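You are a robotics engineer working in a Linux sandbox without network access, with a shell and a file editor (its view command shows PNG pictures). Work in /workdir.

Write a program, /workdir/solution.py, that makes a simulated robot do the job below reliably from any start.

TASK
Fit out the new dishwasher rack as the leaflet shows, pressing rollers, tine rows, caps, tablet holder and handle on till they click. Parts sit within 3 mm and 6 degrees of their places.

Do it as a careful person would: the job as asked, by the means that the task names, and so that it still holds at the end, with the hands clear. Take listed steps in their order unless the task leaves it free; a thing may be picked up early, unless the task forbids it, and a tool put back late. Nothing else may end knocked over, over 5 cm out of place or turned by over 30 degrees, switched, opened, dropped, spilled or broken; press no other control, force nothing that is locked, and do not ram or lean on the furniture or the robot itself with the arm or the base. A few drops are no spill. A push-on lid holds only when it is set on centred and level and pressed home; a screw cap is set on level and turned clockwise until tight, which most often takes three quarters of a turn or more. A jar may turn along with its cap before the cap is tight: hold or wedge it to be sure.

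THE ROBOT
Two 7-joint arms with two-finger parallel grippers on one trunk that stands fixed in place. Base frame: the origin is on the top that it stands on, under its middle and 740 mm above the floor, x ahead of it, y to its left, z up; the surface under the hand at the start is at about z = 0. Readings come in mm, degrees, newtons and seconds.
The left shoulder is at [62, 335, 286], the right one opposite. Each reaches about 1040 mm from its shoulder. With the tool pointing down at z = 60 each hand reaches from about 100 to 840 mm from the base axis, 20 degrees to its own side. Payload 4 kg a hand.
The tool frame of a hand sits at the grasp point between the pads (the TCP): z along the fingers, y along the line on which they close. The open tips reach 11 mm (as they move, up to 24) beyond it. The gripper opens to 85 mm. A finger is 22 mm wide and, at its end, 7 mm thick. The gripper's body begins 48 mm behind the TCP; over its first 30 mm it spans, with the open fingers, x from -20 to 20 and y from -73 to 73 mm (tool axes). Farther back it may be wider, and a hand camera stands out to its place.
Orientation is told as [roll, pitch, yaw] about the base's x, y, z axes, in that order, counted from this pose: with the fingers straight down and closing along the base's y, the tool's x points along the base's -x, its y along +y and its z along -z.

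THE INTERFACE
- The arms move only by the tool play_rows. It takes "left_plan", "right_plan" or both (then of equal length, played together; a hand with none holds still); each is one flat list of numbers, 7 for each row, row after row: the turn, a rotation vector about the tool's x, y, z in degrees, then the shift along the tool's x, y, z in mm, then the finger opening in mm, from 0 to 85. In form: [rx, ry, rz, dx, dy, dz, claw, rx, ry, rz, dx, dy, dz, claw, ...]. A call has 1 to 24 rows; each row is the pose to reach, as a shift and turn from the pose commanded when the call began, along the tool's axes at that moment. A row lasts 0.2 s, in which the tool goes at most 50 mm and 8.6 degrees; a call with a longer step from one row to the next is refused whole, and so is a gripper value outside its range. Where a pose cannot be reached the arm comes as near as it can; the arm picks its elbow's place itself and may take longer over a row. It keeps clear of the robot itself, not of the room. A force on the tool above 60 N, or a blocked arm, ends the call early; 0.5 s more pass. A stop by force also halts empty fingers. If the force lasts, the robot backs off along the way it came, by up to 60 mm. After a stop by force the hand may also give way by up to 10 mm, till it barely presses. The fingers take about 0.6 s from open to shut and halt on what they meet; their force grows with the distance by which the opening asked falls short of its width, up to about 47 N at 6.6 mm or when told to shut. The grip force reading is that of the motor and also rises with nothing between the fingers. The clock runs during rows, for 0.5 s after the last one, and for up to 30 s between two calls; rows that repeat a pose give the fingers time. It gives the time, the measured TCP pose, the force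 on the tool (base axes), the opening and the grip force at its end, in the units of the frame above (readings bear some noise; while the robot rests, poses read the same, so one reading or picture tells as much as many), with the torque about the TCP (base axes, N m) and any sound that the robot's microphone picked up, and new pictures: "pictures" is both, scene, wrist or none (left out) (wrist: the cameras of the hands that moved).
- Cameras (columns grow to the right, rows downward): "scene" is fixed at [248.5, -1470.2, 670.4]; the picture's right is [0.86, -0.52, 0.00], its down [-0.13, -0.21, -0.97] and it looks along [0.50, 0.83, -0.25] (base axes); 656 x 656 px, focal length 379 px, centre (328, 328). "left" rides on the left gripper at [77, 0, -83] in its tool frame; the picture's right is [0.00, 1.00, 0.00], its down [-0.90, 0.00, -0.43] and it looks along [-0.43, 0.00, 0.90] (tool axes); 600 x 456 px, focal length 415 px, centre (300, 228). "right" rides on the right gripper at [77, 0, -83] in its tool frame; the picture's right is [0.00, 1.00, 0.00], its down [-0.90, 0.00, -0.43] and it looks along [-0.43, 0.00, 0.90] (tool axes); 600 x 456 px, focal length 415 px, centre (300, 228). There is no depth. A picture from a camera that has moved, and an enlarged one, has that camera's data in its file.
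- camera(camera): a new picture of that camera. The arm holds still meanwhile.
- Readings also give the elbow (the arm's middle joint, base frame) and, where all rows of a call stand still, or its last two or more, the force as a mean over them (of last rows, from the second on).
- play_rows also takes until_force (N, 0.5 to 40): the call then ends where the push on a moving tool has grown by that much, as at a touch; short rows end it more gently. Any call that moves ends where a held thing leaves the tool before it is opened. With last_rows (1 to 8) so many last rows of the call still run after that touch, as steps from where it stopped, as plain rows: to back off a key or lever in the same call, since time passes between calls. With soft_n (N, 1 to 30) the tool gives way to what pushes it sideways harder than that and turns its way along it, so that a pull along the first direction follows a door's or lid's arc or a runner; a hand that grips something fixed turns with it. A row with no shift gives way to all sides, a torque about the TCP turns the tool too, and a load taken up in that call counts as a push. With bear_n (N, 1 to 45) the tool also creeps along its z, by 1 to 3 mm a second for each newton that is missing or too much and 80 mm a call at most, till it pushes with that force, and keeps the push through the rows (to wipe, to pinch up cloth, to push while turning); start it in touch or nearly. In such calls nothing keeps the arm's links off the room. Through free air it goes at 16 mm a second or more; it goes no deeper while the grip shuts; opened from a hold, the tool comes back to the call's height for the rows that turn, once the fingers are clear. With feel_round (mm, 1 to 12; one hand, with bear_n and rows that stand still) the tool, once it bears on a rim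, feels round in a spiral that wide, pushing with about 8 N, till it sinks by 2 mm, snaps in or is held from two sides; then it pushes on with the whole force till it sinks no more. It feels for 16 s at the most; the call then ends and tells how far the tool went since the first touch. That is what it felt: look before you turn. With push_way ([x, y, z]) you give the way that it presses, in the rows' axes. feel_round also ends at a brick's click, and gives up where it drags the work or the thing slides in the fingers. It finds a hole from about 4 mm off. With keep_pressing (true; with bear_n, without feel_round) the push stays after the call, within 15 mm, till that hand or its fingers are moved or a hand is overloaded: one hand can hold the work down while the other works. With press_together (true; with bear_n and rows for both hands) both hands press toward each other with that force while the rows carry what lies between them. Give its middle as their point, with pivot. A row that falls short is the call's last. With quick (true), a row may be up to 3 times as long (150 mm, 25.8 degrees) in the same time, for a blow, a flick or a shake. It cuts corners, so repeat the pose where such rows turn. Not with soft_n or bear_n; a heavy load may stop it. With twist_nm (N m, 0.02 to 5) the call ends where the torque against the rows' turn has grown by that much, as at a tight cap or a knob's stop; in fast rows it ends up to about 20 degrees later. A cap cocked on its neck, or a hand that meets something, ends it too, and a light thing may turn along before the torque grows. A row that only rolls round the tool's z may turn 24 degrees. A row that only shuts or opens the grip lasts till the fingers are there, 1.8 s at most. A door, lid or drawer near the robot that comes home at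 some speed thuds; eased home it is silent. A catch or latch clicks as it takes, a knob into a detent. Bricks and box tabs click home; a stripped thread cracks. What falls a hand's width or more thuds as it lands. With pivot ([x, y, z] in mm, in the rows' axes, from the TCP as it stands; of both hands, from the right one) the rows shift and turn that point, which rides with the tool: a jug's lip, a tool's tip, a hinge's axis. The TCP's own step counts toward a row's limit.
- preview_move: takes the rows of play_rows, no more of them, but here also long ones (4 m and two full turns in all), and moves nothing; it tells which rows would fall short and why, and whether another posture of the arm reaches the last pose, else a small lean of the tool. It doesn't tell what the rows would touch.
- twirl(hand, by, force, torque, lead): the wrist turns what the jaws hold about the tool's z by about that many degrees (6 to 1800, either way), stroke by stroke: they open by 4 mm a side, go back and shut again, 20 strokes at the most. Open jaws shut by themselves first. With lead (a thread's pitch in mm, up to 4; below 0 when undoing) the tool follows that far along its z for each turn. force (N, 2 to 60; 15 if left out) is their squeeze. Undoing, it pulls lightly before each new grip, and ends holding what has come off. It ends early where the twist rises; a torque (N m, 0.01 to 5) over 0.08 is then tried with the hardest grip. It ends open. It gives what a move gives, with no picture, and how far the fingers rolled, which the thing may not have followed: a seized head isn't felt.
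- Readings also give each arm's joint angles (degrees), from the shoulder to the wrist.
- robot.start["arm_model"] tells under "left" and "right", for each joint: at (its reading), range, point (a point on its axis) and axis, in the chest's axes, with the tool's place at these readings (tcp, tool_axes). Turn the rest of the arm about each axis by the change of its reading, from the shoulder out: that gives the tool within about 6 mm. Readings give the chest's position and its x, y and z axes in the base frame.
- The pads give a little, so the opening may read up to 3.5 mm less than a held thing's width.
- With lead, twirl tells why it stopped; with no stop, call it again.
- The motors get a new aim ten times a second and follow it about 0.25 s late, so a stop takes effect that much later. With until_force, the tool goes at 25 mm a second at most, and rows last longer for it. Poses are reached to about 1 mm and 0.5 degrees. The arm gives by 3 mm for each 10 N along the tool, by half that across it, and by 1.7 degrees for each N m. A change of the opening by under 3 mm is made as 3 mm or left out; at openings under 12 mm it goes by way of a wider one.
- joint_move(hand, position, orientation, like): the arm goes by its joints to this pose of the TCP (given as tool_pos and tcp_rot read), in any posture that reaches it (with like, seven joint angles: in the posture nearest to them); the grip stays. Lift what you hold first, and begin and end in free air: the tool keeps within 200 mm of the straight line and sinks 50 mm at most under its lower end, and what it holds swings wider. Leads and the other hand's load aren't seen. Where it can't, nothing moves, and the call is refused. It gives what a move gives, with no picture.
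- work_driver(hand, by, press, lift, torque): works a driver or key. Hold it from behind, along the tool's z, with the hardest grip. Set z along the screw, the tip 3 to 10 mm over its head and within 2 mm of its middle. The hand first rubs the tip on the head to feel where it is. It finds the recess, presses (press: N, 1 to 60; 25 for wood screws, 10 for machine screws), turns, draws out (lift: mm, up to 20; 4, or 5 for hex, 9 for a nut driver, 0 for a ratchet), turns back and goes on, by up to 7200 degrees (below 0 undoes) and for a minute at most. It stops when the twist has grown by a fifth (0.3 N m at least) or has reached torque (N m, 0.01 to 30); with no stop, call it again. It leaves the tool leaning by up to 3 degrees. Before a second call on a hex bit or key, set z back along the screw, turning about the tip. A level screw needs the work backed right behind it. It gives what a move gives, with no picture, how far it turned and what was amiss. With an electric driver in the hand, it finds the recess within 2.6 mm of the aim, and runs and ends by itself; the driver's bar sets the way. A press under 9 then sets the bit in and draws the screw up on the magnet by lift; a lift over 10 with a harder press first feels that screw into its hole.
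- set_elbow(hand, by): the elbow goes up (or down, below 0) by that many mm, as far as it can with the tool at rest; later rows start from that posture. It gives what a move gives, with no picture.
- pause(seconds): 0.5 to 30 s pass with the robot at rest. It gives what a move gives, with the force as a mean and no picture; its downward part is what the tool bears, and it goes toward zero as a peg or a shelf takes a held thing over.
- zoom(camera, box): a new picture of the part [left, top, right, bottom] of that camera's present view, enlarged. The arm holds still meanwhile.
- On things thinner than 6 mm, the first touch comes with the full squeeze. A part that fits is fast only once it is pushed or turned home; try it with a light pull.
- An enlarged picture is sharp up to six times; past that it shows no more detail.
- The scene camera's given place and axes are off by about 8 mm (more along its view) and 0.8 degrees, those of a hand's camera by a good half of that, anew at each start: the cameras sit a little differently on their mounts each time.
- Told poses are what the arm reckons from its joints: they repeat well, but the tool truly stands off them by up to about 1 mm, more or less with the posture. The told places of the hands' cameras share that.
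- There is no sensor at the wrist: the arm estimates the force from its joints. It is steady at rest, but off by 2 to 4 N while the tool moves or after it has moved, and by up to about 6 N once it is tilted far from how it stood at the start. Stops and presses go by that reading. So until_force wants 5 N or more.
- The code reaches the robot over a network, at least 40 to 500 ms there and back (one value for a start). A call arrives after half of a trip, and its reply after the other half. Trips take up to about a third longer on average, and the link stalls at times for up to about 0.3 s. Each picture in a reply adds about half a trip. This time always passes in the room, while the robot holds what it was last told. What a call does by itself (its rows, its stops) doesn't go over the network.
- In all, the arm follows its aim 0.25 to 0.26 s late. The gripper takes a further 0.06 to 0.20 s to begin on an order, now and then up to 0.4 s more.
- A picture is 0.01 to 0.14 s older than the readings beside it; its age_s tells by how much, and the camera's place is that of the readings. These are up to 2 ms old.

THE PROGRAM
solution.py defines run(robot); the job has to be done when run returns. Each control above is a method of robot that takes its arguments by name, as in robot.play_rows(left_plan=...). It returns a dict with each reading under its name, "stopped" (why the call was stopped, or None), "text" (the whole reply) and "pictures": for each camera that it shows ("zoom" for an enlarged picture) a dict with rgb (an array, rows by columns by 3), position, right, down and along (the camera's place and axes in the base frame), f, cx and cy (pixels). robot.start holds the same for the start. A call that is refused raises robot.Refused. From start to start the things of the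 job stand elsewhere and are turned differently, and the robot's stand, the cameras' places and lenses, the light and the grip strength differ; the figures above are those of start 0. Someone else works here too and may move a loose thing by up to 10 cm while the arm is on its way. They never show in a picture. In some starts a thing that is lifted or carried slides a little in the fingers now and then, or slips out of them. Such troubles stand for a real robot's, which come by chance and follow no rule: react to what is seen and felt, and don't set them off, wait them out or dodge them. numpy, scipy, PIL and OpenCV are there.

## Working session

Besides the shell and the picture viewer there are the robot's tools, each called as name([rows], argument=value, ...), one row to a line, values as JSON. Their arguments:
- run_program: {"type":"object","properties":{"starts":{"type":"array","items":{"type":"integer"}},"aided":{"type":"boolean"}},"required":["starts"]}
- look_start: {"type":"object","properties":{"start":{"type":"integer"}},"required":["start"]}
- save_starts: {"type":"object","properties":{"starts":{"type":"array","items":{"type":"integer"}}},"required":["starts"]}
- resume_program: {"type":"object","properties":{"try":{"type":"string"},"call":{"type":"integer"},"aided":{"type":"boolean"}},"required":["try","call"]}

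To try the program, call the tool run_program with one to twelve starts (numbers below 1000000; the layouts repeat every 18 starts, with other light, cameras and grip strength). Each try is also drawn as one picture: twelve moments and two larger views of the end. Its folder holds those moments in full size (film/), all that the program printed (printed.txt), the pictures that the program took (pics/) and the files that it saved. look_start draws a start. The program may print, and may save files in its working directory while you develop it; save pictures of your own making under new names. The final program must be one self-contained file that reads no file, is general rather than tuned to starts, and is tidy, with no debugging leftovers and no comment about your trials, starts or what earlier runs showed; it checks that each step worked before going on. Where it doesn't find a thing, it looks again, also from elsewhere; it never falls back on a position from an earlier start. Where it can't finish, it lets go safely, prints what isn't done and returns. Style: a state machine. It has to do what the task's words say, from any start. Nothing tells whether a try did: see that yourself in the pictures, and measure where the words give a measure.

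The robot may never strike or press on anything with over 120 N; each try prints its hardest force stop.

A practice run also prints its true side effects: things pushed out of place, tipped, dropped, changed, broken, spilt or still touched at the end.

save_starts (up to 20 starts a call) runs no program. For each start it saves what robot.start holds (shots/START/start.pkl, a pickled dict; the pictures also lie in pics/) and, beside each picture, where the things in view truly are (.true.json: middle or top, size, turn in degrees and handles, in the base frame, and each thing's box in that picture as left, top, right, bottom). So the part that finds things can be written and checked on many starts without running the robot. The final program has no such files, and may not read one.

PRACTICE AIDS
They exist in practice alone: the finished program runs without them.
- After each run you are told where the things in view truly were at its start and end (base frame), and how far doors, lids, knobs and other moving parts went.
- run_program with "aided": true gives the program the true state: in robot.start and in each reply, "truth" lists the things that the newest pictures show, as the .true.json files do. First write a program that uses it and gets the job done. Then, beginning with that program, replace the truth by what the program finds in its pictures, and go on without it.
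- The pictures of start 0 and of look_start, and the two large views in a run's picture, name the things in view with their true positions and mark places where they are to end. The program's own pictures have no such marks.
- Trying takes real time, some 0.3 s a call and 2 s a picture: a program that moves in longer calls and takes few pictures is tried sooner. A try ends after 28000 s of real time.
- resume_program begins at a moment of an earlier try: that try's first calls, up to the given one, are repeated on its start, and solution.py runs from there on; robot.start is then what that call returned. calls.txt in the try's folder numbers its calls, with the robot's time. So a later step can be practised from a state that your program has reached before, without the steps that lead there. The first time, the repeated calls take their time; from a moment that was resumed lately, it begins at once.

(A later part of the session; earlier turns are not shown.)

```bash
cd /workdir && cat src/80_job.py dev/debug.py dev/lib.py dev/sub.py dev/lg.sh dev/sum.sh dev/show.py dev/p1.py
```

```text
# ---------------------------------------------------------------- the job

PARKED = pose((450, -330, 300), turn(Z, -90) @ POINTING_DOWN)
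ALONG, ACROSS = BENCH_AXES[:, 0], BENCH_AXES[:, 1]
STEADY = np.array([0.7, 0.7, 0.3, 1, 1, 1.5])
GRIPPED = np.array([0.5, 0.3, 0.5, 0.7, 2, 1.5])
SLID = np.array([4, 0.5, 4, 3, 12, 6])
SEATED = np.array([1, 1, 1.5, 2, 2, 2])
PROBES = [np.zeros(3)] + [1.7 * turn(Z, angle) @ X for angle in (0, 180, 60, 240, 120, 300)]
MOST_PRESS, MOST_SETBACKS = 50.0, 12


class Job:
    """The state machine. Each state is a method that returns the next state, or None at the end."""

    def __init__(self, robot):
        self.robot, self.hand = robot, Hand(robot)
        self.open_seats = [(kind, seat) for kind in LEAFLET_ORDER for seat in kind.seats]
        self.scene = self.part = self.plan = self.target = None
        self.setbacks, self.searches, self.shunned = 0, 0, []

    # ------------------------------------------------------------ helpers

    @property
    def kind(self):
        return self.open_seats[0][0]

    def seat(self):
        return self.scene.rack.pose @ self.open_seats[0][1]

    def setback(self, what, then):
        """Notes that something went wrong, and goes on to a state unless that has happened too often."""
        print(f"{self.kind.name}: {what}")
        self.setbacks += 1
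        if self.part:
            self.part.setbacks += 1
        if self.setbacks > MOST_SETBACKS:
            raise Stuck(f"too many setbacks with a {self.kind.name}")
        return then

    def overview(self, distance=500, spacing=240, lanes=(-120,), lean=0.0):
        """Pictures that cover the bench."""
        spots = [BENCH_AXES @ (along, across, 0) for k, across in enumerate(lanes)
                 for along in np.arange(970, 200, -spacing)[::(-1) ** k]]
        return [self.hand.look(spot, lean * ACROSS - Z, distance, -ALONG) for spot in spots]

    def close_views(self, part):
        """Pictures of a part from both its broad sides, or from both its ends if it lies."""
        axis = 2 if abs(part.pose[2, 2]) < 0.7 else int(part.shape.size[:2].argmin())
        way, distance = unit(part.pose[:3, axis] * [1, 1, 0]), 185 + 0.6 * part.shape.reach
        return way, [self.hand.look(part.middle(), side * 0.8 * way - Z, distance, part=part) for side in (-1, 1)]

    def adopt(self, plan):
        self.plan, self.target = plan, inverse(self.scene.rack.pose) @ plan.end

    def goal(self, height=0.0):
        """The tool's pose that puts the held part so high above its next place."""
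        where = self.scene.rack.pose @ self.target if self.plan.is_seating else self.plan.end
        return shifted(where @ inverse(self.hand.held.pose), height * Z)

    def height(self):
        return self.hand.tool[2, 3] - self.goal()[2, 3]

    def withdraw(self, gap):
        """Opens the fingers and takes them up and away."""
        hand = self.hand
        hand.held = None
        hand.grip(gap)
        clear = shifted(hand.tool, ENTRY * way_out(hand.tool))
        hand.move(clear, step=8.0)
        hand.move(hand.above(clear, HOVER - ENTRY), step=25.0)
        hand.grip(OPEN)

    def has_slid(self, view):
        """Measures how the part sits in the fingers, and tells whether that has changed."""
        held, before = self.hand.held, self.hand.held.anchor

        def tried(where, spread, reaches):
            held.expect(where, spread)
            fit([view], [held], (), reaches)
            return held.support, held.pose

        steady, loosened = tried(before, GRIPPED, (1.5, 0.6)), tried(before, SLID, (6, 3, 1.2, 0.6))
        if loosened[0] < SURE and steady[0] < FAINT:
            middle, down = apply(before, held.shape.middle), -self.hand.tool[2, :3] * [1, 0, 1]
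            starts = [pose(middle + sunk * down, turn(Y, angle)) @ pose(-middle) @ before
                      for sunk in (0, 6, 12) for angle in (-25, 0, 25)]
            loosened = max((tried(where, SLID, (6, 3, 1.2, 0.6)) for where in starts), key=lambda found: found[0])
        slid = loosened[0] > max(steady[0] + 0.1, FAINT)
        held.support, held.pose = loosened if slid else steady
        held.anchor = held.pose if slid else before
        return slid

    def is_home(self, part, views):
        """Fits a part to the views near its seat, and tells whether it is seen there."""
        part.expect(self.scene.rack.pose @ part.seat, SEATED)
        self.scene.refit(part, views, (3, 1.2, 0.6))
        return part.support > GONE and apart(part.pose, part.anchor)[0] < 2.8 and part.kind.same_turn(part.pose, part.anchor) < 5

    # ------------------------------------------------------------ states: finding things

    def park(self):
        """Takes the right arm out of the way."""
        Arm(self.robot, "right").move(PARKED)
        return self.survey

    def survey(self):
        """Finds the large things, measures the camera's mount on the rack, and finds the parts."""
        hand, views = self.hand, self.overview(lean=0.1 * (self.setbacks % 3))
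        hand.camera.balance(views)
        rack = find_rack(views)
        hand.scene = Scene(rack, [], find_leaflet(views))
        spot = rack.pose[:3, 3] + 20 * Z
        closer = [hand.look(spot, toward - Z, distance, down) for toward, distance, down in (
            (0.5 * ALONG, 380, -ACROSS), (0.5 * ACROSS, 380, ACROSS), (-0.45 * ALONG, 380, -ALONG), (0.3 * ACROSS, 260, -ACROSS))]
        rack.expect(standing(rack.pose), STANDING)
        fit(views + closer, [rack], (), (18, 10, 5, 2.5, 1.2, 0.6), calibrate=True)
        if rack.support < SURE:
            hand.scene, hand.camera.mount, hand.camera.lens = None, hand.camera.told, 1.0
            return self.setback("the rack was not made out", self.survey)
        self.scene = hand.scene = Scene(rack, find_trays(views), find_leaflet(views))
        self.scene.update(views)
        return self.choose

    def choose(self):
        """Picks the loose part to deal with next."""
        if not self.open_seats:
            return self.check
        parts = [part for part in self.scene.loose if part.kind is self.kind]
        if not parts:
            return self.search
        self.part = min(parts, key=lambda part: (
            part.setbacks // 2, not part.is_sure, part.kind.nearest_rest(part.pose)[0], norm(part.middle() - SHOULDER)))
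        return self.inspect

    def search(self):
        """Looks over the whole bench again, each time from elsewhere."""
        ways = [(500, 240, (-120,), 0.0), (340, 150, (-220, 0), 0.0), (400, 190, (-120, 120), 0.4), (300, 130, (-230, -60), -0.3)]
        self.part, self.searches = None, self.searches + 1
        self.scene.update(self.overview(*ways[(self.searches - 1) % len(ways)]))
        if self.searches > 2 * len(ways):
            raise Stuck(f"no {self.kind.name} was found")
        return self.choose

    def look_round(self):
        """Looks from farther off at where the part was last."""
        spot = self.part.middle() * [1, 1, 0]
        self.scene.update([self.hand.look(spot, side * 0.25 * ALONG - Z, 360) for side in (-1, 1)])
        return self.choose

    def find_rack_again(self):
        """Finds the rack after it has been moved."""
        scene, spot = self.scene, self.scene.rack.pose[:3, 3]
        views = [self.hand.look(spot + side * 60 * ALONG, 0.2 * ACROSS - Z, 430, side * ALONG) for side in (-1, 1)]
        rack = find_rack(views, scene.tall)
        if rack.support > FAINT:
            scene.move_rack(standing(rack.pose))
            scene.follow_rack(views)
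        scene.update(views)
        return self.setback("the rack was not where it had been", self.replan if self.hand.held else self.choose)

    def inspect(self):
        """Looks closely at the part from two sides."""
        part, scene = self.part, self.scene
        way, views = self.close_views(part)
        scene.loose.remove(part)
        found = scene.identify(self.kind, [part.pose, *scene.guesses_round(part, views)], views)
        if found.support < FAINT or scene.overlaps(found):
            return self.setback("it is not where it was seen", self.look_round) if part.is_sure else self.look_round
        part.pose, part.is_sure = found.pose, True
        scene.loose.append(part)
        scene.update(views, part)
        scene.level(part, views)
        if abs(part.pose[2, 2]) < 0.7 and abs(part.pose[:3, 2] @ way) < 0.6:
            return self.setback("it lies otherwise than it seemed", self.inspect)
        return self.prepare

    # ------------------------------------------------------------ states: moving a part

    def prepare(self):
        """Plans the part's next move."""
        plan = plan_move(self.scene, self.part, self.seat(), self.shunned)
        if not plan:
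            self.part.setbacks += 1
            return self.setback("no way to take it was found", self.choose)
        self.part.pose = plan.start
        self.adopt(plan)
        return self.grasp

    def grasp(self):
        """Makes sure from just above that the part is still there, goes down round it and shuts the fingers."""
        hand, part, plan = self.hand, self.part, self.plan
        tool = part.pose @ plan.grip
        hand.travel(hand.above(shifted(tool, ENTRY * way_out(tool)), HOVER - ENTRY))
        part.expect(part.pose, STEADY)
        self.scene.refit(part, [hand.picture()], (2.5, 1.2, 0.6))
        if part.support < FAINT or apart(part.pose, part.anchor)[0] > 2.5:
            part.pose = part.anchor
            return self.miss("it has moved")
        tool = part.pose @ plan.grip
        hand.grip(plan.start_gap)
        hand.creep(shifted(tool, ENTRY * way_out(tool)))
        hand.creep(tool, step=4.0)
        if apart(hand.tool, tool)[0] > 2.5:
            self.withdraw(plan.start_gap)
            return self.miss("the fingers met something")
        hand.settle(tool)
        hand.grip(plan.hold.width - (4 if self.kind is BASKET else 9))
        if not -3.0 < hand.width - plan.hold.width < 2.0:
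            self.withdraw(plan.start_gap)
            return self.miss("the fingers did not close on it")
        self.scene.loose.remove(part)
        hand.held = Body(part.kind, part.shape, inverse(plan.grip), GRIPPED, in_hand=True)
        hand.creep(shifted(hand.tool, 15 * Z), force=15.0)
        return self.carry

    def miss(self, what):
        self.shunned.append(self.plan.grip)
        return self.setback(what, self.inspect)

    def carry(self):
        """Takes the part to above its next place."""
        hand = self.hand
        hand.travel(hand.above(self.goal(), self.kind.lead + 25))
        view = hand.picture()
        if self.has_slid(view):
            return self.setback("it slid in the fingers", self.replan)
        if not self.plan.is_seating:
            return self.set_down
        if hand.held.support < GONE:
            return self.setback("it is not seen in the fingers", self.put_aside)
        return self.align if self.scene.follow_rack([view]) else self.find_rack_again

    def replan(self, to_seat=True):
        """Plans anew for the part as it is held now."""
        seat = self.seat() if to_seat else None
        plan = plan_onward(self.scene, self.part, self.plan.hold, inverse(self.hand.held.pose), seat)
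        if plan:
            self.adopt(plan)
        elif self.plan.is_seating:
            self.plan.is_seating, self.plan.end = False, self.part.pose
        return self.carry

    def put_aside(self):
        self.shunned.append(self.plan.grip)
        return self.replan(to_seat=False)

    def lose(self):
        """Deals with a part that has left the fingers."""
        hand = self.hand
        self.part.pose = hand.tool @ hand.held.pose
        self.withdraw(hand.gap)
        return self.setback("it slipped out", self.look_round)

    def set_down(self):
        """Sets the part down on the bench, to be taken up anew."""
        hand = self.hand
        hand.creep(self.goal(6))
        hand.creep(self.goal(0.3 if hand.held.support > FAINT else -3), step=1.5)
        self.part.pose = hand.tool @ hand.held.pose
        self.scene.loose.append(self.part)
        self.withdraw(self.plan.end_gap)
        return self.inspect

    # ------------------------------------------------------------ states: fitting a part

    def align(self):
        """Brings the part to just above its seat, and measures both in one picture."""
        hand = self.hand
        hand.creep(self.goal(self.kind.lead + 8))
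        view = hand.picture()
        if self.has_slid(view) or self.height() > self.kind.lead + 14:
            hand.move(hand.above(hand.tool, 20), step=10.0)
            return self.setback("it could not be brought to its seat", self.replan)
        self.scene.follow_rack([view], (2, 0.6))
        return self.insert

    def insert(self):
        """Lowers the part on to its seat till it touches, and feels round for the seat if that is too soon."""
        hand, kind = self.hand, self.kind
        hand.heard = ""
        for probe in PROBES:
            hand.move(shifted(self.goal(kind.lead + 3), probe), step=5.0)
            hand.settle(shifted(self.goal(kind.lead + 3), probe))
            hand.creep(shifted(self.goal(-3), probe), step=max(1.5, kind.lead / 16))
            if self.height() < 5:
                return self.press if kind.clicks else self.release
            hand.shift(max(kind.lead + 3 - self.height(), 3) * Z, step=5.0)
        hand.move(hand.above(hand.tool, 20), step=10.0)
        return self.setback("it did not go on its seat", self.put_aside)

    def press(self):
        """Presses the part home, a little harder each time, till it clicks."""
        hand, pushed = self.hand, 0.0
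        give = 0.15 * (Z + hand.tool[2, 2] * hand.tool[:3, 2])
        while "snap" not in hand.heard and hand.force[2] < MOST_PRESS and pushed < 120:
            hand.shift(-6 * give)
            pushed += 6
        hand.shift(max(hand.force[2] - 3, 0) * 1.2 * give)
        return self.release

    def release(self):
        self.withdraw(self.plan.end_gap)
        return self.verify

    def verify(self):
        """Looks whether the part sits on its seat."""
        scene, part, view = self.scene, self.part, self.hand.picture()
        part.seat, part.pose = self.target, scene.rack.pose @ self.target
        scene.follow_rack([view], (2, 0.6), [part])
        clicked = "snap" in self.hand.heard or not self.kind.clicks
        if not (clicked and (self.is_home(part, [view]) or self.is_home(part, self.close_views(part)[1]))):
            scene.loose.append(part)
            return self.miss("it is not home")
        print(f"fitted a {self.kind.name}")
        scene.fitted.append(part)
        self.open_seats.pop(0)
        self.setbacks, self.searches, self.shunned = 0, 0, []
        return self.choose

    # ------------------------------------------------------------ states: ending

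    def check(self):
        """Looks whether all the parts still sit on the rack."""
        scene = self.scene
        views = [self.hand.look(scene.rack.pose[:3, 3] + 30 * Z, side * 0.3 * ALONG - Z, 330) for side in (-1, 1)]
        scene.follow_rack(views)
        for part in list(scene.fitted):
            if not (self.is_home(part, views) or self.is_home(part, self.close_views(part)[1])):
                print(f"a {part.kind.name} is no longer on its seat")
                scene.fitted.remove(part)
                self.open_seats.append((part.kind, part.seat))
        return self.choose if self.open_seats else self.finish

    def give_up(self):
        """Sets down what the hand holds."""
        if self.hand.held:
            self.hand.move(self.hand.above(self.hand.tool, 20), step=10.0)
            self.put_aside()
            self.hand.travel(self.hand.above(self.goal(), 30))
            self.set_down()
        return self.finish

    def finish(self):
        """Takes the hand clear and tells what is left."""
        left = [kind.name for kind, _ in self.open_seats]
        print("not fitted: " + ", ".join(left) if left else "the rack is fitted out")
        self.hand.move(shifted(self.hand.tool, max(250 - self.hand.tool[2, 3], 0) * Z), step=25.0)

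    def advance(self, state):
        """Runs a state and gives the next one, also when it breaks off."""
        try:
            return state()
        except Slipped:
            return self.finish if state == self.give_up else self.lose
        except (Stuck, self.robot.Refused) as reason:
            print(f"stopping: {reason}")
            return {self.give_up: self.finish, self.finish: None}.get(state, self.give_up)


def run(robot):
    job = Job(robot)
    state = job.park
    while state:
        state = job.advance(state)


# ======== debug
import pickle, time, traceback, sys
np.set_printoptions(precision=1,suppress=True,linewidth=200)
DEG=np.array([1,1,1,57.3,57.3,57.3])
LOG=open('log.txt','w')
def log(*a): print(*a,file=LOG,flush=True)
_print=print
def print(*a,**k):
    _print(*a,**k)
    if 'file' not in k: _print('>>>',*a,file=LOG,flush=True)
class Spy:
    def __init__(s,r): s.r=r; s.n=0; s.truth=None; s.start=r.start; s.Refused=r.Refused; s.t=0
    def __getattr__(s,k):
        f=getattr(s.r,k)
        def g(**kw):
            s.n+=1; rep=f(**kw); s.t=rep.get('t',s.t)
            if rep.get('truth'): s.truth=rep['truth']
            if k!='camera' and 'left_tool_pos' in rep:
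                ex={a:b for a,b in rep.items() if (' ' in a and 'joint' not in a and 'chest' not in a and 'so far' not in a and 'mean f' not in a and 'stopped in' not in a) or a in('heard','stopped') and b}
                log('    #%d %s %s n=%d p%s F%s w%.1f/%.0f %s'%(s.n,k[:4],{a:b for a,b in kw.items() if 'plan' not in a} or '',len(kw.get('left_plan',()))//7,np.array(rep['left_tool_pos']),np.array(rep['left_wrist_force']),rep['left_finger_gap'],rep['left_grip_force'],ex or ''))
            elif k=='camera': log('    #%d camera'%s.n)
            return rep
        return g
def nm(b): return getattr(b.kind,'name',b.kind)
_fit=fit
def fit(views,bodies,others=(),reaches=(3.0,1.2,0.6),calibrate=False):
    _fit(views,bodies,others,reaches,calibrate)
    caller=sys._getframe(1).f_code.co_name
    if caller=='refit': caller=sys._getframe(2).f_code.co_name
    if caller=='tried' and bodies[0].in_hand: caller='held'
    if caller in('fitted',) or (caller=='tried' and sys._getframe(3).f_code.co_name!='inspect' and sys._getframe(4).f_code.co_name!='inspect' and sys._getframe(5).f_code.co_name!='inspect'): return
    for b in bodies:
        if caller=='update' and b.support>.7: continue
        ex=''
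        if caller=='tried': ex='z%s hol %s'%(b.pose[:3,2],np.array([h for v in views for h in v.hollows(b,[])])*100)
        log('      fit %s %s sup %.2f n%d d%s at%s %s'%(caller,nm(b),b.support,b.seen,difference(b.pose,b.anchor)*DEG,b.middle(),ex))
def desc(kind,p):
    if not p: return 'NONE'
    a,b=p.start@p.grip,p.end@p.grip
    f=lambda t:'%d%s/%d'%(angle_between(t[:3,2],-Z),'u' if t[2,0]>0 else 'd',abs(np.degrees(np.arcsin(t[2,1]))))
    return '%s%.1f h%d %s>%s g%d,%d part-in-tool %s pick %s place %s'%('S' if p.is_seating else 'r%d:'%kind.nearest_rest(p.end)[0],p.cost,kind.holds.index(p.hold),f(a),f(b),p.start_gap,p.end_gap,apply(inverse(p.grip),p.hold.middle),a[:3,3],b[:3,3])
_picture=Hand.picture
def picture(self):
    v=_picture(self); v.n=self.robot.n; v.gap=self.width; SEEN.append(v); return v
Hand.picture=picture
SEEN=[]
def lite(b): return None if b is None else (nm(b),b.pose,b.in_hand)
def run(robot):
    robot=Spy(robot); job=Job(robot); state=job.park; t0=time.process_time(); R=[]
    _ins=Job.insert
    try:
        while state:
            name=state.__name__; log('== %s  #%d t=%.0f cpu=%.0f'%(name,robot.n,robot.t,time.process_time()-t0))
            held=job.hand.held
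            state=job.advance(state)
            if name=='prepare': log('   plan',desc(job.kind,job.plan))
            if name in('insert','press') and job.hand.held: log('   off goal',difference(job.hand.tool,job.goal())*DEG)
            if name=='survey' and job.scene: log('   cam',difference(job.hand.camera.mount,job.hand.camera.told)*DEG,job.hand.camera.lens,[(nm(b)[-4:],round(b.support,2)) for b in job.scene.bodies() ])
            if name in('inspect','verify') and robot.truth and job.part:
                T=robot.truth['things'] if isinstance(robot.truth,dict) else robot.truth
                t=min(T,key=lambda t:norm(job.part.middle()-t['centre'])); log('   truth',t['name'],job.part.middle()-t['centre'],t['tilt'],'mine %.0f'%angle_between(job.part.pose[:3,2],Z),t['foot_top_z'])
            if job.scene:
                c=job.hand.camera
                R.append(dict(state=name,n=robot.n,views=[(v.n,v.gap,v.tool) for v in SEEN],cam=(c.told,c.mount,c.lens,c.cast),loose=[lite(b) for b in job.scene.loose],fitted=[lite(b) for b in job.scene.fitted],big=[lite(b) for b in [job.scene.rack,*job.scene.trays,*job.scene.tall]],held=lite(job.hand.held or held),part=lite(job.part),seats=len(job.open_seats)))
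                pickle.dump(R,open('rec.pkl','wb'))
            del SEEN[:]
            if STOP and len(job.open_seats)<=STOP: break
    except Exception:
        log(traceback.format_exc()); _print(traceback.format_exc()[-700:])
STOP=0
import glob as _g
for f in sorted(_g.glob('/workdir/src/*.py'))+['/workdir/dev/util.py']: exec(compile(open(f).read(),f,'exec'))
def truths(P):
    T={}
    for p in P:
        for t in p['truth'] or []:
            if not any(n==t['name'] and norm(np.subtract(c,t['centre']))<6 for n,c in T): T[t['name'],tuple(t['centre'])]=t
    return list(T.values())
def load(s):
    m,P=pickle.load(open(f'/workdir/data/survey{s}.pkl','rb')); cam=Camera(m); V=[View(p,cam,85) for p in P]; cam.balance(V[:4]); return cam,V,truths(P)
DEG=np.array([1,1,1,57.3,57.3,57.3])
def loadbig(s):
    cam,V,T=load(s); m,tools,r,tr,lf=pickle.load(open(f'/workdir/data/big{s}.pkl','rb')); cam.mount=m
    for v,t in zip(V,tools): v.tool=t
    return cam,V,T,Body('rack',RACK,r,STANDING),[Body('tray',TRAY,p,STANDING) for p in tr],Body('leaflet',LEAFLET,lf,STANDING)
KINDS={k.name:k for k in LEAFLET_ORDER}
BIG={'rack':RACK,'tray':TRAY,'robot':ROBOT_FEET,'leaflet':LEAFLET}
def body(l):
    if l is None: return None
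    n,p,h=l; k=KINDS.get(n); return Body(k or n,k.shape if k else BIG[n],p,LOOSE,h)
class Run:
    def __init__(s,name):
        s.dir=sorted(_g.glob(f'/workdir/runs/{name}*'))[-1]; s.R=pickle.load(open(s.dir+'/rec.pkl','rb'))
        s.files=sorted(_g.glob(s.dir+'/pics/*_left.png'),key=lambda f:int(f.split('/')[-1].split('_')[0]))[1:]
        ns=[int(l.split('#')[1].split()[0]) for l in open(s.dir+'/log.txt') if l.strip().endswith('camera')]
        s.file=dict(zip(ns,s.files[-len(ns):]))
    def rec(s,n): return [r for r in s.R if any(v[0]==n for v in r['views'])][0]
    def load(s,r):
        if isinstance(r,int): r=s.rec(r)
        c=Camera(r['cam'][0]); c.mount,c.lens,c.cast=r['cam'][1:]
        V=[]
        for n,gap,tool in r['views']:
            f=s.file[n]; j=json.load(open(f[:-3]+'json')); j['rgb']=cv2.imread(f)[...,::-1]
            v=View(j,c,gap); v.tool=tool; v.n=n; V.append(v)
        big=[body(b) for b in r['big']]; S=Scene(big[0],[b for b in big if b.kind=='tray'],big[-1]); S.loose=[body(b) for b in r['loose']]; S.fitted=[body(b) for b in r['fitted']]
        for b in S.fitted: b.seat=inverse(S.rack.pose)@b.pose
        part=body(r['part'])
        for b in S.loose+S.fitted:
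            if part and b.kind is part.kind and np.allclose(b.pose,part.pose): part=b
        return V,S,part,body(r['held'])
def sub(f,a,b,n=1):
    f='/workdir/'+f if '/' in f else __import__('glob').glob('/workdir/src/'+f+'*')[0]
    s=open(f).read(); assert s.count(a)==n,(f,a,s.count(a)); open(f,'w').write(s.replace(a,b))
#!/bin/bash
# usage: lg.sh run from to [all]
f=$(ls -d /workdir/runs/$1* | tail -1)/log.txt
awk -v a=$2 -v b=$3 '{ if (match($0,/#[0-9]+/)) n=substr($0,RSTART+1,RLENGTH-1)+0; if (n>=a && n<=b) print }' $f | { [ -z "$4" ] && grep -v "fit tried" || cat; } | sed "s/{'left_mean force.*//; s/{'until_force': \([0-9]*\).0}/u\1/; s/{'stopped': .stopped in row \([0-9]*\) (left hand): the force on the tool changed by as much[^'\"]*/TOUCH row \1/; s/ \+/ /g" | sed "s/'hardest press.*//; s/'stops so far.*//; s/.s line, as far.*//" | cut -c1-190
#!/bin/bash
# compact digest: plans, messages, truth
f=$(ls -d /workdir/runs/$1* | tail -1)/log.txt
awk -v a=${2:-0} -v b=${3:-99999} '{ if (match($0,/#[0-9]+/)) n=substr($0,RSTART+1,RLENGTH-1)+0; if (n>=a && n<=b && ($0 ~ /^>>>|   plan |   truth |off goal|Error|line [0-9]+, in/)) print n, $0 }' $f | sed 's/ part-in-tool.*//; s/ \+/ /g; s/truth [a-z]* /T /' | tr '\n' ';' | sed 's/>>> fitted/\n>>> fitted/g' | sed 's/\[ /[/g; s/ \]/]/g'; echo
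exec(open('/workdir/dev/lib.py').read())
run=Run(sys.argv[1]); ims=[]; mode=sys.argv[2]
for n in map(int,sys.argv[3:]):
    V,S,part,held=run.load(n); v=[v for v in V if v.n==n][0]
    tgt=held if held and run.rec(n)['state'] not in('grasp','release','verify','inspect') else part
    if mode=='full': im=draw(v,[b for b in [S.rack,*S.loose,*S.fitted]+([tgt] if tgt and tgt not in S.loose+S.fitted else [])])
    elif mode=='raw': im=draw(v,[])
    elif mode=='rawpart':
        px,_=v.project(apply(v.place(tgt),tgt.shape.skin)); lo=np.maximum(px.min(0)-30,0).astype(int); hi=(px.max(0)+30).astype(int); im=draw(v,[],(),3,(*lo,*hi))
    else: im=around(v,tgt,3,30,[b for b in S.bodies(S.trays) if b is not part])
    im=np.ascontiguousarray(im); cv2.putText(im,str(n),(5,18),0,.6,(255,255,255),2); ims.append(im)
cv2.imwrite('/tmp/s.png',sheet(ims,1800))
exec(open('/workdir/dev/lib.py').read())
KINDS={k.name:k for k in LEAFLET_ORDER}
def desc(kind,p):
    if not p: return 'NONE'
    a,b=p.start@p.grip,p.end@p.grip
    f=lambda t:'%d%s/%d'%(angle_between(t[:3,2],-Z),'u' if t[2,0]>0 else 'd',abs(np.degrees(np.arcsin(t[2,1]))))
    return '%s%.1f h%d %s>%s g%d,%d'%('S' if p.is_seating else 'r%d:'%kind.nearest_rest(p.end)[0],p.cost,kind.holds.index(p.hold),f(a),f(b),p.start_gap,p.end_gap)
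for s in map(int,sys.argv[1:]):
    cam,V,T,rack,trays,leaf=loadbig(s); S=Scene(rack,trays,leaf)
    for n,p in pickle.load(open(f'/workdir/data/parts{s}.pkl','rb')):
        k=KINDS[n]; b=Body(k,k.shape,p,LOOSE)
        r,lev=k.nearest_rest(p)
        if k is CUP: lev=pose(b.middle()-k.shape.middle)
        if apart(lev,p)[1]<9 or k in (CAP,CUP,HANDLE) or k.same_turn(lev,p)<9:
            b.pose=shifted(lev,Z*(S.floor(b.middle())-apply(lev,k.shape.skin)[:,2].min()))
        S.loose.append(b)
    print('start',s)
    for k in LEAFLET_ORDER:
        out=[]; t0=time.time()
        for seat in k.seats:
            P=sorted([b for b in S.loose if b.kind is k],key=lambda b:(k.nearest_rest(b.pose)[0],norm(b.middle()-SHOULDER)))
            if not P: continue
            part=P[0]; txt=''
            for i in range(4):
                p=plan_move(S,part,rack.pose@seat); txt+=desc(k,p)+' '
                if not p or p.is_seating: break
                part.pose=p.end
            part.pose=rack.pose@seat; S.loose.remove(part); S.fitted.append(part); out.append(txt)
        print('  ',k.name[-7:],'%.0fs'%(time.time()-t0),'| '.join(out))
```

View /workdir/start0/pics/000_scene.png

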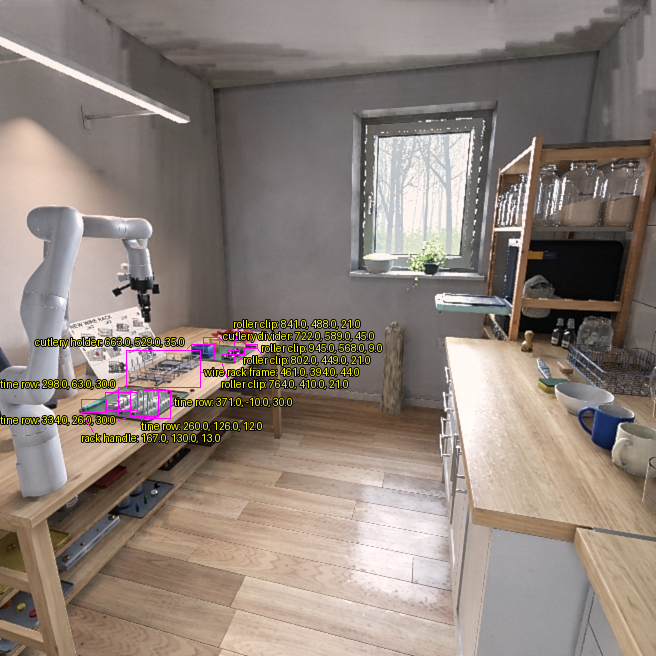

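```bash
cd /workdir && ls runs | tail -8; ls runs/016_start2 runs/016_start2/film; cat solution.py; dev/sum.sh 016_start2 | cut -c1-900; ls -la --time-style=full-iso runs/016_start2 | head -20
```

```text
013_start16
013_start17
014_start0
015_start0
015_start2
016_start0
016_start2
017_start2
runs/016_start2:
calls.txt
film
film.png
log.txt
pics
printed.txt
rec.pkl
solution.py

runs/016_start2/film:
00_0s.png
01_64s.png
02_119s.png
03_248s.png
04_387s.png
05_609s.png
06_841s.png
07_1048s.png
08_1290s.png
09_1762s.png
10_2172s.png
11_2605s.png
import numpy as np, time
def show(tag,r):
    print(tag,'t%.1f'%r['t'],np.round(r['left_tool_pos'],1),np.round(r['left_wrist_force'],1),r['left_finger_gap'],{k:v for k,v in r.items() if k not in('text','pictures','truth','t') and not k.startswith(('left_','right_','chest')) and v})
def run(robot):
    g=8.0
    def mv(x,y,z,n=2,**k): return robot.play_rows(left_plan=[v for i in range(n) for v in (0,0,0,x*min(1,(i+1)/(n-1)),y*min(1,(i+1)/(n-1)),z*min(1,(i+1)/(n-1)),g)],**k)
    show('start',robot.start)
    for i in range(4): show('push',mv(0,0,1.5))
    show('up',mv(0,0,-20,4))
    for off in ((2.5,0),(-2.5,2.5),(0,-5)):
        show('side',mv(*off,0))
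        show('touch',mv(0,0,22,12,until_force=7))
        r=robot.play_rows(left_plan=[0,0,0,0,0,0,g]*2,bear_n=12,feel_round=4,push_way=[0,0,1]); show('feel',r)
        z=r['left_tool_pos'][2]
        show('up',mv(0,0,-(68-z),4))
22 >>> roller clip: it is not where it was seen;22 T clip [43.7 -32.2 -0.5] 0 mine 1 [4.0, 37.0];30 T clip [0. 0.1 -1.1] 0 mine 0 [4.0, 37.0];30 plan S3.9 h2 0u/0>0u/0 g33,33;75 >>> roller clip: it did not go on its seat;75 off goal [0.7 -1.4 67.1 0. 0. 0.3];87 T clip [-0.1 0. -0.7] 0 mine 0 [0.0, 33.0];87 plan S3.9 h2 0d/0>0d/0 g33,33;103 off goal [-0.4 -0.1 1.1 -0.1 -0.1 0.2];110 off goal [-0.3 -0.1 -0.4 -0. -0.2 0.2];115 
>>> fitted a roller clip;115 T clip [-1.3 -0.5 0.1] 0 mine 2 [3.0, 36.0];119 T clip [-0.9 0. -0.9] 0 mine 0 [4.0, 37.0];119 plan S6.1 h2 15d/0>15d/0 g33,33;135 off goal [0.5 0.2 1. 0.1 -0. 0.];140 off goal [0.3 0.3 -0.3 0. -0.1 0.];145 
>>> fitted a roller clip;145 T clip [-1.2 -0.5 -0.3] 0 mine 1 [3.0, 36.0];149 T clip [-0.1 -0.2 -0.7] 0 mine 0 [4.0, 37.0];149 plan S2.2 h1 22u/0>22u/0 g76,76;167 off goal [0.5 -0.4 0.6 0.2 -0. -0.3];172 off goal [0.6 -0.2 -0.7 0.4 0.2 -0.3];177 
>>> fitted a roller clip;177 T clip [-0.3 0.6 -0.6] 0 mine 2 [3.0, 36.0];182 T clip [-0.6 -0.1 -0.3] 90 mine 90 [0.0, 17.0];182 plan r1:20.0 h3 44u/0>45u/0 g36,34;203 T clip [-1.2 0.3 -0.5] 90 mine 90 [0.0, 18.0];203 plan r0:10.1 h1 45u/0>44d/0 g76,76;212 >>> roller clip: the fingers met something;219 T clip [-0.9 0. -0.4] 90 mine 90 [0.0, 18.0];219 plan r0:10.1 h1 30d/0>59u/0 g76,76;231 >>> roller clip: it slid in the fingers;246 T clip [-6.9 6.4 -0.3] 90 mine 90 [0.0, 17.0];246 plan r0:9.5 h1 60u/0>30d/0 g76,76;255 >>> roller clip: the fingers met something;262 T clip [-0.4 -0.2 -0.3] 90 mine 90 [0.0, 17.0];262 plan r1:15.5 h1 0u/0>0u/0 g76,76;283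 T clip [-1.4 0.4 -0.5] 90 mine 90 [0.0, 18.0];283 plan r0:10.1 h1 30d/0>59u/0 g76,76;308 T clip [-0.2 -0.2 -0.6] 0 mine 0 [0.0, 33.0];308 plan S0.3 h1 14d/0>15d/0 g76,76;323 off goal [0.6 -0.1 1.7 0.3 0.2 -0.2];329 off goal [0.6 -0. 0.3 0.1 0
>>> fitted a roller clip;334 T clip [-0.8 -0.2 -1.] 0 mine 1 [3.0, 36.0];338 T row [-0.7 0.7 -0.] 0 mine 0 [4.0, 56.0];338 plan S0.0 h0 0u/0>0u/0 g20,20;355 off goal [0.3 -0.3 1.6 0.1 0.1 -0.1];361 off goal [0.2 -0.3 0.4 0.1 0.1 0.];366 
>>> fitted a tine row;366 T row [-0.2 0.5 0.] 0 mine 1 [10.0, 62.0];371 T row [-0.7 0.6 -0.2] 0 mine 0 [4.0, 56.0];371 plan S0.0 h0 0u/0>0u/0 g20,20;388 off goal [-0. -0.3 1.4 0.1 0.1 0.1];397 off goal [-0. -0.3 -0.3 0.2 0.1 0.1];402 
>>> fitted a tine row;402 T row [-0.5 -0.1 -0.2] 0 mine 0 [10.0, 62.0];407 T row [-0.2 -0.2 -0.2] 0 mine 0 [4.0, 56.0];407 plan S0.0 h0 0u/0>0u/0 g20,20;424 off goal [0. 0.1 1.9 0.2 -0.1 -0.3];429 off goal [-0.1 -0. 0.3 0.2 -0.1 -0.2];434 
>>> fitted a tine row;434 T row [-0.9 -0.3 0.1] 0 mine 0 [10.0, 62.0];439 T row [-0.5 0.2 -0.3] 0 mine 0 [4.0, 56.0];439 plan S2.2 h1 0u/0>0d/0 g30,30;448 >>> tine row: the fingers met something;453 T row [-0.4 0.1 -0.3] 0 mine 0 [4.0, 56.0];453 plan S2.3 h1 0u/0>0d/0 g30,30;463 >>> tine row: the fingers met something;468 T row [-0.3 0.1 -0.2] 0 mine 0 [4.0, 56.0];468 plan S2.3 h1 0u/0>0u/0 g30,30;478 >>> tine row: the fingers met something;484 T row [-0.3 0.1 -0.3] 0 mine 0 [4.0, 56.0];484 plan S2.2 h1 0u/0>0u/0 g30,30;493 >>> tine row: the fingers met something;499 T row [-0.4 0.2 -0.2] 0 mine 0 [4.0, 56.0];499 plan S2.6 h2 14d/0>14d/0 g60,60;514 off goal [0.5 -0.3 1.9 -0.1 -0.1 -0.1];522 off goal [0.6 -0.5 -0.5 -0.1 -0.2 -0.1];527 
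>>> fitted a tine row;527 T row [-0.2 0.5 -0.1] 0 mine 0 [10.0, 62.0];531 T cap [-0.2 0.2 -0.7] 0 mine 0 [4.0, 23.0];531 plan S0.1 h0 7u/0>7u/0 g22,22;549 off goal [0.4 -0. 1.4 0.2 0.3 -0.];556 off goal [0.1 0.2 -2.3 0.1 0.1 -0.];561 
>>> fitted a prong cap;561 T cap [-0.8 -0.5 -0.9] 0 mine 2 [77.0, 96.0];566 T cap [0. 1.6 0.] 90 mine 90 [3.0, 20.0];566 plan S6.4 h0 39u/14>52d/0 g22,22;575 >>> prong cap: the fingers met something;580 T cap [-0. 1.8 -0.1] 90 mine 90 [3.0, 20.0];580 plan S6.4 h0 39u/15>52d/0 g22,22;589 >>> prong cap: the fingers met something;595 T cap [0.1 1.6 -0.1] 90 mine 90 [3.0, 20.0];595 plan S7.2 h0 39u/15>52d/0 g22,22;604 >>> prong cap: the fingers met something;610 T cap [-1. 0.3 -0.] 90 mine 90 [3.0, 20.0];610 plan S10.5 h0 46u/14>44d/0 g22,22;626 off goal [-0.5 0.3 2.1 -0. 0.1 0.2];633 off goal [-0.5 0.3 0.6 0.2 0.3 0.2];638 
>>> fitted a prong cap;638 T cap [0. 0.9 -0.4] 0 mine 2 [77.0, 96.0];644 T cap [-0. -0.5 -0.2] 90 mine 90 [-2.0, 15.0];644 plan r1:13.1 h1 22d/0>22d/0 g27,27;667 T cap [-0.9 -0.2 -0.4] 90 mine 90 [-2.0, 15.0];667 plan S5.1 h0 53u/14>37d/0 g22,22;676 >>> prong cap: the fingers met something;680 T cap [-0.8 -0.3 -0.4] 90 mine 90 [-2.0, 15.0];680 plan S5.1 h0 53u/14>37d/0 g22,22;689 >>> prong cap: the fingers met something;694 T cap [-1. -0.3 -0.5] 90 mine 90 [-2.0, 15.0];694 plan S5.3 h0 46u/15>44d/0 g22,22;703 >>> prong cap: the fingers met something;708 T cap [-0.8 -0.4 -0.3] 90 mine 90 [-2.0, 15.0];708 plan S5.3 h0 46u/14>44d/0 g22,22;717 >>> prong cap: the fingers met something;721 T cap [-1.1 -0.6 -0.1] 90 mine 90 [-2.0, 15.0];721 plan S6.1 h0 45u/0>44d/0 g22,22;736 off goal [-0.2 0.1 2.7 0.4 0.4 0.];757 off goal [-3.8 4.1 -15.9 0.2 0. -0.1];762 >>> prong cap: it is not home;762 T cap
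>>> fitted a prong cap;859 T cap [23.4 22.7 -1.3] 0 mine 1 [77.0, 96.0];865 T cap [-0.2 1.9 0.] 90 mine 90 [3.0, 20.0];865 plan S8.8 h0 39u/14>52d/0 g26,22;908 >>> prong cap: it did not go on its seat;908 off goal [0.2 -1.7 43. -0.1 0.1 0.3];921 T cap [-0.5 -0.2 -0.4] 90 mine 90 [-3.0, 17.0];921 plan S5.8 h0 60u/0>30d/0 g22,22;938 off goal [0.3 -0.4 2.2 0.1 0.2 -0.3];944 off goal [-0.1 -0.5 0.8 -0.1 0. 0.1];949 
>>> fitted a prong cap;949 T cap [48.3 46.2 -0.4] 0 mine 1 [77.0, 96.0];953 T cap [0.2 -0. -0.] 90 mine 90 [3.0, 19.0];953 plan S12.3 h0 46d/14>44u/0 g28,22;965 >>> prong cap: it slid in the fingers;1001 >>> prong cap: it did not go on its seat;1001 off goal [0.8 -1.4 41.2 0.2 0. 0.2];1015 T cap [0.5 0.4 -0.4] 90 mine 90 [4.0, 18.0];1015 plan r1:12.8 h1 0u/0>0d/0 g27,27;1038 T cap [-0.2 0.5 -0.1] 90 mine 90 [1.0, 21.0];1038 plan S4.5 h0 59u/0>30d/0 g22,22;1083 >>> prong cap: it did not go on its seat;1083 off goal [1. -1.1 39.6 0. 0.2 0.1];1095 T cap [0.2 0. 0.1] 90 mine 90 [-1.0, 15.0];1095 plan S4.1 h0 59u/0>30d/0 g22,22;1112 off goal [-0.2 -0.2 1.9 0. -0.1 -0.1];1118 off goal [-0.4 -0.4 0.8 -0.1 -0.1 -0.1];1123 
>>> fitted a prong cap;1123 T cap [-1.1 0.4 -0.6] 0 mine 0 [77.0, 96.0];1127 T cap [-0.7 0.9 -0.2] 90 mine 90 [4.0, 18.0];1127 plan S13.0 h0 46d/15>44u/0 g30,22;1139 >>> prong cap: it slid in the fingers;1179 >>> prong cap: it did not go on its seat;1179 off goal [0.6 -1.8 39.2 -0.2 0.4 0.2];1192 T cap [-0.4 0.7 -0.3] 90 mine 90 [3.0, 19.0];1192 plan S13.2 h0 46d/15>45u/0 g30,22;1205 >>> prong cap: it slid in the fingers;1243 >>> prong cap: it did not go on its seat;1243 off goal [0.6 -2. 38.9 -0.2 -0.2 0.3];1256 T cap [-0.8 0.4 -0.4] 90 mine 90 [1.0, 21.0];1256 plan r1:11.8 h1 0d/0>0u/0 g27,27;1276 T cap [-0.4 0.6 -0.2] 90 mine 90 [1.0, 21.0];1276 plan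 S4.7 h0 61u/15>30d/0 g22,22;1285 >>> prong cap: the fingers met something;1289 T cap [-0.2 0.4 -0.2] 90 mine 90 [1.0, 21.0];1289 plan S4.7 h0 61u/14>30d/0 g22,22;1298 >>> prong cap: the fingers met something;1302 T cap [-0.2 0.5 -0.2] 90 
total 2004
drwxr-xr-x  4 agent agent    4096 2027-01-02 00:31:44.338679867 +0000 .
drwxr-xr-x 36 agent agent    4096 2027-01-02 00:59:36.294740976 +0000 ..
-rw-r--r--  1 agent agent   31406 1970-01-01 00:00:00.000000000 +0000 calls.txt
drwxr-xr-x  2 agent agent    4096 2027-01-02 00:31:44.238679863 +0000 film
-rw-r--r--  1 agent agent 1285981 1970-01-01 00:00:00.000000000 +0000 film.png
-rw-r--r--  1 agent agent  306397 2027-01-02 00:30:50.818679414 +0000 log.txt
drwxr-xr-x  2 agent agent   20480 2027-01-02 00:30:29.650378256 +0000 pics
-rw-r--r--  1 agent agent    1651 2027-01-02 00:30:49.574677866 +0000 printed.txt
-rw-r--r--  1 agent agent  274651 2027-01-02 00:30:50.822869484 +0000 rec.pkl
-rw-r--r--  1 agent agent   98516 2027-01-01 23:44:43.875664087 +0000 solution.py
```

```bash
cd /workdir && cat dev/h2.py; cat dev/d3.py; grep -ho "'stopped': [^}]*" runs/01[3-7]*/log.txt | sed 's/[0-9.]\+/N/g' | cut -c1-260 | sort | uniq -c | sort -rn | head -20; grep -ho "'heard': '[^']*" runs/01[3-7]*/log.txt | sed 's/[0-9.]\+/N/g' | sort | uniq -c; cat runs/017_start2/printed.txt | cut -c1-420 | grep feel
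```

```text
exec(open('/workdir/dev/lib.py').read())
run=Run('016_start2')
def links(tools):
    j,e=postures(tools); az,lean=-np.radians(j[:,0]),np.radians(j[:,1])
    el=SHOULDER+UPPER_ARM*np.column_stack([np.sin(lean)*np.cos(az),np.sin(lean)*np.sin(az),np.cos(lean)]); wr=tools[:,:3,3]-HAND*tools[:,:3,2]
    s=np.linspace(0,1,22)[:,None,None]
    return np.concatenate([SHOULDER+s*(el-SHOULDER),el+s*(wr-el)]).transpose(1,0,2)
for n,p in ((205,(631.8,746.3,26.8)),(221,(632.4,743.4,22.6)),(221,(632.4,743.1,47.3))):
    V,S,part,held=run.load(n); t=V[0].tool.copy(); t[:3,3]=p
    print(n,S.tall[-1].distance(links(t[None])[0]).min(), S.tall[-1].pose[:3,3]@BENCH_AXES)
ims=[]
for r in run.R:
    if r['state']=='inspect' and r['part'][0]=='prong cap':
        V,S,part,_=run.load(r); out=[]
        for v in V:
            for c,nn in (((0,0,0),-Z),((0,0,19),Z)):
                face=unit(v.eye()[:3,3]-apply(part.pose,c))@part.pose[:3,:3]@nn
                if face>.3:
                    g=np.stack(np.meshgrid(*[np.arange(-3.6,3.7,.6)]*2),-1).reshape(-1,2); g=g[np.hypot(*g.T)<3.9]
                    px=v.project(apply(part.pose,np.c_[g,0*g[:,0]]+c))[0]; L=v.colours(px[None]).sum(-1)[0]
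                    A=np.c_[g,np.ones(len(g))]; res=L-A@np.linalg.lstsq(A,L,rcond=None)[0]
                    out.append('%s %.3f/%.3f L%d'%('hole' if nn[2]<0 else 'top',L.std()/(L.mean()+30),res.std()/(L.mean()+30),L.mean()))
            q=v.project(part.middle())[0].astype(int); im=np.ascontiguousarray(draw(v,[],(),2,(q[0]-32,q[1]-32,q[0]+32,q[1]+32))); cv2.putText(im,str(V[0].n),(2,12),0,.4,(255,255,255),1); ims.append(im)
        print(V[0].n,sorted(out))
cv2.imwrite('/tmp/s.png',sheet(ims,1540))
exec(open('/workdir/dev/lib.py').read())
NAME={'rack handle':'handle'}
for s in map(int,sys.argv[1:]):
    cam,V,T,rack,trays,leaf=loadbig(s); t0=time.time()
    S=Scene(rack,trays,leaf); out=''
    S.update(V[:4])
    for k in LEAFLET_ORDER:
        P=sorted([p for p in S.loose if p.kind is k],key=lambda p:-p.support); n=len(k.seats)
        out+=' %s:%s%s'%(k.name.split()[-1][:3],'%.2f'%P[n-1].support if len(P)>=n else 'MISS',''.join('/%.2f'%p.support for p in P[n:]))
    bad=[]
    for t in T:
        P=[p for p in S.loose if p.kind.name==NAME.get(t['name'],t['name'])]
        if not P: continue
        p=min(P,key=lambda p:norm(p.middle()-t['centre'])); e=p.middle()-t['centre']; tl=angle_between(p.pose[:3,2],Z)
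        if norm(e)>4 or abs(tl-t['tilt'])>12: bad.append((t['name'][-4:],e.round().tolist(),round(tl),t['tilt']))
    print(s,out,'t%.0f'%(time.time()-t0),bad,flush=True)
    pickle.dump([(p.kind.name,p.pose) for k in LEAFLET_ORDER for p in sorted([p for p in S.loose if p.kind is k],key=lambda p:-p.support)[:len(k.seats)]],open(f'/workdir/data/parts{s}.pkl','wb'))
     76 'stopped': "stopped in row N (left hand): the force on the tool changed by as much as was asked; the commanded pose now lies on the row's line, as far along as the tool got", 'hardest press of base, trunk or arm so far': 'N N', 'stops so far': N, 'stopped in r
     21 'stopped': "stopped in row N (left hand): the force on the tool changed by as much as was asked; the commanded pose now lies on the row's line, as far along as the tool got", 'stopped in row N (left hand)': "the force on the tool changed by as much as was aske
      5 'stopped': 'stopped in row N (left hand): the arm was blocked (upper arm on something outside); the commanded pose is now the measured one', 'the left upper arm leant on something, up to N N': '', 'hardest press of base, trunk or arm so far': 'N N', 'stops so 
      3 'stopped': 'stopped in row N (left hand): the arm was blocked; the commanded pose is now the measured one', 'the left forearm leant on something, up to N N': '', 'hardest press of base, trunk or arm so far': 'N N', 'stops so far': N, 'stopped in row N (left ha
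      3 'stopped': "stopped in row N (left hand): the force on the tool changed by as much as was asked; the commanded pose now lies on the row's line, as far along as the tool got", 'stops so far': 'N, the hardest at N N', 'stopped in row N (left hand)': "the force o
      2 'stopped': 'stopped in row N (left hand): the arm was blocked (forearm on something outside); the commanded pose is now the measured one', 'the left forearm leant on something, up to N N': '', 'hardest press of base, trunk or arm so far': 'N N', 'stops so far'
      2 'stopped': 'stopped (left hand): the arm was blocked; the commanded pose is now the measured one', 'the left forearm leant on something, up to N N': '', 'hardest press of base, trunk or arm so far': 'N N', 'stops so far': N, 'stopped (left hand)': 'the arm was
      2 'stopped': 'stopped (left hand): the arm was blocked (forearm on something outside); the commanded pose is now the measured one', 'the left forearm leant on something, up to N N': '', 'hardest press of base, trunk or arm so far': 'N N', 'stops so far': N, 'sto
      2 'stopped': "stopped in row N (left hand): the force on the tool changed by as much as was asked; the commanded pose now lies on the row's line, as far along as the tool got", 'the left forearm leant on something, up to N N': '', 'hardest press of base, trunk o
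      1 'stopped': 'stopped in row N (left hand): the force on the tool passed its limit at N N (the readings are from after the stop); the commanded pose is now the measured one', 'stops so far': 'N, the hardest at N N', 'stopped in row N (left hand)': 'the force on 
      1 'stopped': 'stopped in row N (left hand): the arm was blocked (upper arm on something outside); the commanded pose is now the measured one', 'the left upper arm leant on something, up to N N': '', 'stops so far': N, 'stopped in row N (left hand)': 'the arm was
     18 'heard': 'snap
feel t125.0 [419.6 205.7  51.1] [-1.1 -0.3  1.2] 16.8 {'stopped': 'stopped in row 2 (left hand): it sank and bears again, or is held from two sides; the commanded pose is now the measured one', "left joints allow a turn about the tool's z of": [120.0, -360.0], 'the left tool went since the first touch': [0.8, 0.2, -8.8], 'stopped in row 2 (left hand)': 'it sank and bears again, or is held from two sides; the commande
feel t135.0 [419.9 206.6  50.8] [ 0.6 -0.9  3.5] 16.8 {'stopped': 'stopped in row 2 (left hand): it sank and bears again, or is held from two sides; the commanded pose is now the measured one', "left joints allow a turn about the tool's z of": [120.0, -360.0], 'the left tool went since the first touch': [0.5, -2.3, -9.3], 'stopped in row 2 (left hand)': 'it sank and bears again, or is held from two sides; the command
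feel t146.5 [421.2 207.9  51.1] [-0.5 -0.9  1.2] 16.8 {'stopped': 'stopped in row 2 (left hand): it sank and bears again, or is held from two sides; the commanded pose is now the measured one', "left joints allow a turn about the tool's z of": [120.0, -360.0], 'the left tool went since the first touch': [-2.7, 5.1, -8.6], 'stopped in row 2 (left hand)': 'it sank and bears again, or is held from two sides; the command
```

```bash
cd /workdir && grep -ho "'[a-z][a-z _]*': " runs/01[3-7]*/log.txt | sort | uniq -c | sort -rn | head -30; grep -h "join" runs/01[3-7]*/log.txt | cut -c1-400 | head -5; grep -h "short" runs/01[3-7]*/log.txt | cut -c1-500 | head -5; grep "^==" runs/016_start2/log.txt | tail -1
```

```text
   1086 'stops so far': 
    326 'until_force': 
    266 'right_mean force': 
    266 'left_mean force': 
    118 'stopped': 
     18 'heard': 
      8 'position': 
      8 'orientation': 
      8 'like': 
      8 'hand': 
    #233 join {'hand': 'left', 'position': [478.53995293278894, 281.521343709444, 159.94596548135763], 'orientation': [-9.975424091147007, 63.26067115541624, 120.43035273735316], 'like': [-34.161586367378895, 51.409942586483474, 0.0, 136.9280714104633, 78.63657574088181, -65.05931585571618, 14.112829242518218]} n=0 p[478.6 281.9 160.2] F[-1.6  1.8 -1. ] w85.2/0 {'stops so far': 1}
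    #111 join {'hand': 'left', 'position': [621.9555243591632, 748.353565847996, 114.72473739823373], 'orientation': [0.0, 59.999999999999986, 150.0], 'like': [-59.157825113729636, 72.71646496000828, 0.0, 57.08226865243847, -66.52876395985477, 70.74178353826639, 125.53597349567801]} n=0 p[621.7 748.  114.7] F[-1.4 -2.  -3.4] w67.9/37 {'the left upper arm leant on something, up to 30 N': '', 'harde
    #169 join {'hand': 'left', 'position': [758.8852647184102, 441.9555243591632, 113.52633976182015], 'orientation': [0.0, 59.999999999999986, -120.00000000000001], 'like': [12.01000631367174, 66.05064180387971, 0.0, 76.094047083589, 83.37635285852129, 56.01876541455153, -135.26128757307558]} n=0 p[758.7 442.1 114. ] F[ 0.3  1.9 -2.7] w67.9/46 {'stops so far': '1, the hardest at 60 N'}
    #215 join {'hand': 'left', 'position': [567.9663790382106, 794.3982960138384, 126.58324210404334], 'orientation': [27.993622215258373, 58.456456531202335, 177.81470230520628], 'like': [-65.58248176924582, 77.85329046855193, 0.0, 43.7357146593598, -61.63714016086953, 83.43029809567054, 106.23937142758511]} n=0 p[583.2 777.1 131.7] F[-1.5 -1.5 -4. ] w85.0/0 {'stopped': 'stopped (left hand): the 
    #242 join {'hand': 'left', 'position': [571.6502440952033, 789.816170163889, 133.393184261579], 'orientation': [11.262215632800975, 63.18548368474481, 151.4437803890148], 'like': [-64.77763951529212, 84.20112439672532, 0.0, 27.822207101430845, -59.78135958343276, 93.55634274589389, 111.080210288309]} n=0 p[586.2 777.1 141.5] F[-1.7 -0.5 -2.9] w85.0/0 {'stopped': 'stopped (left hand): the arm w
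== finish  #1407 t=2602 cpu=112
```

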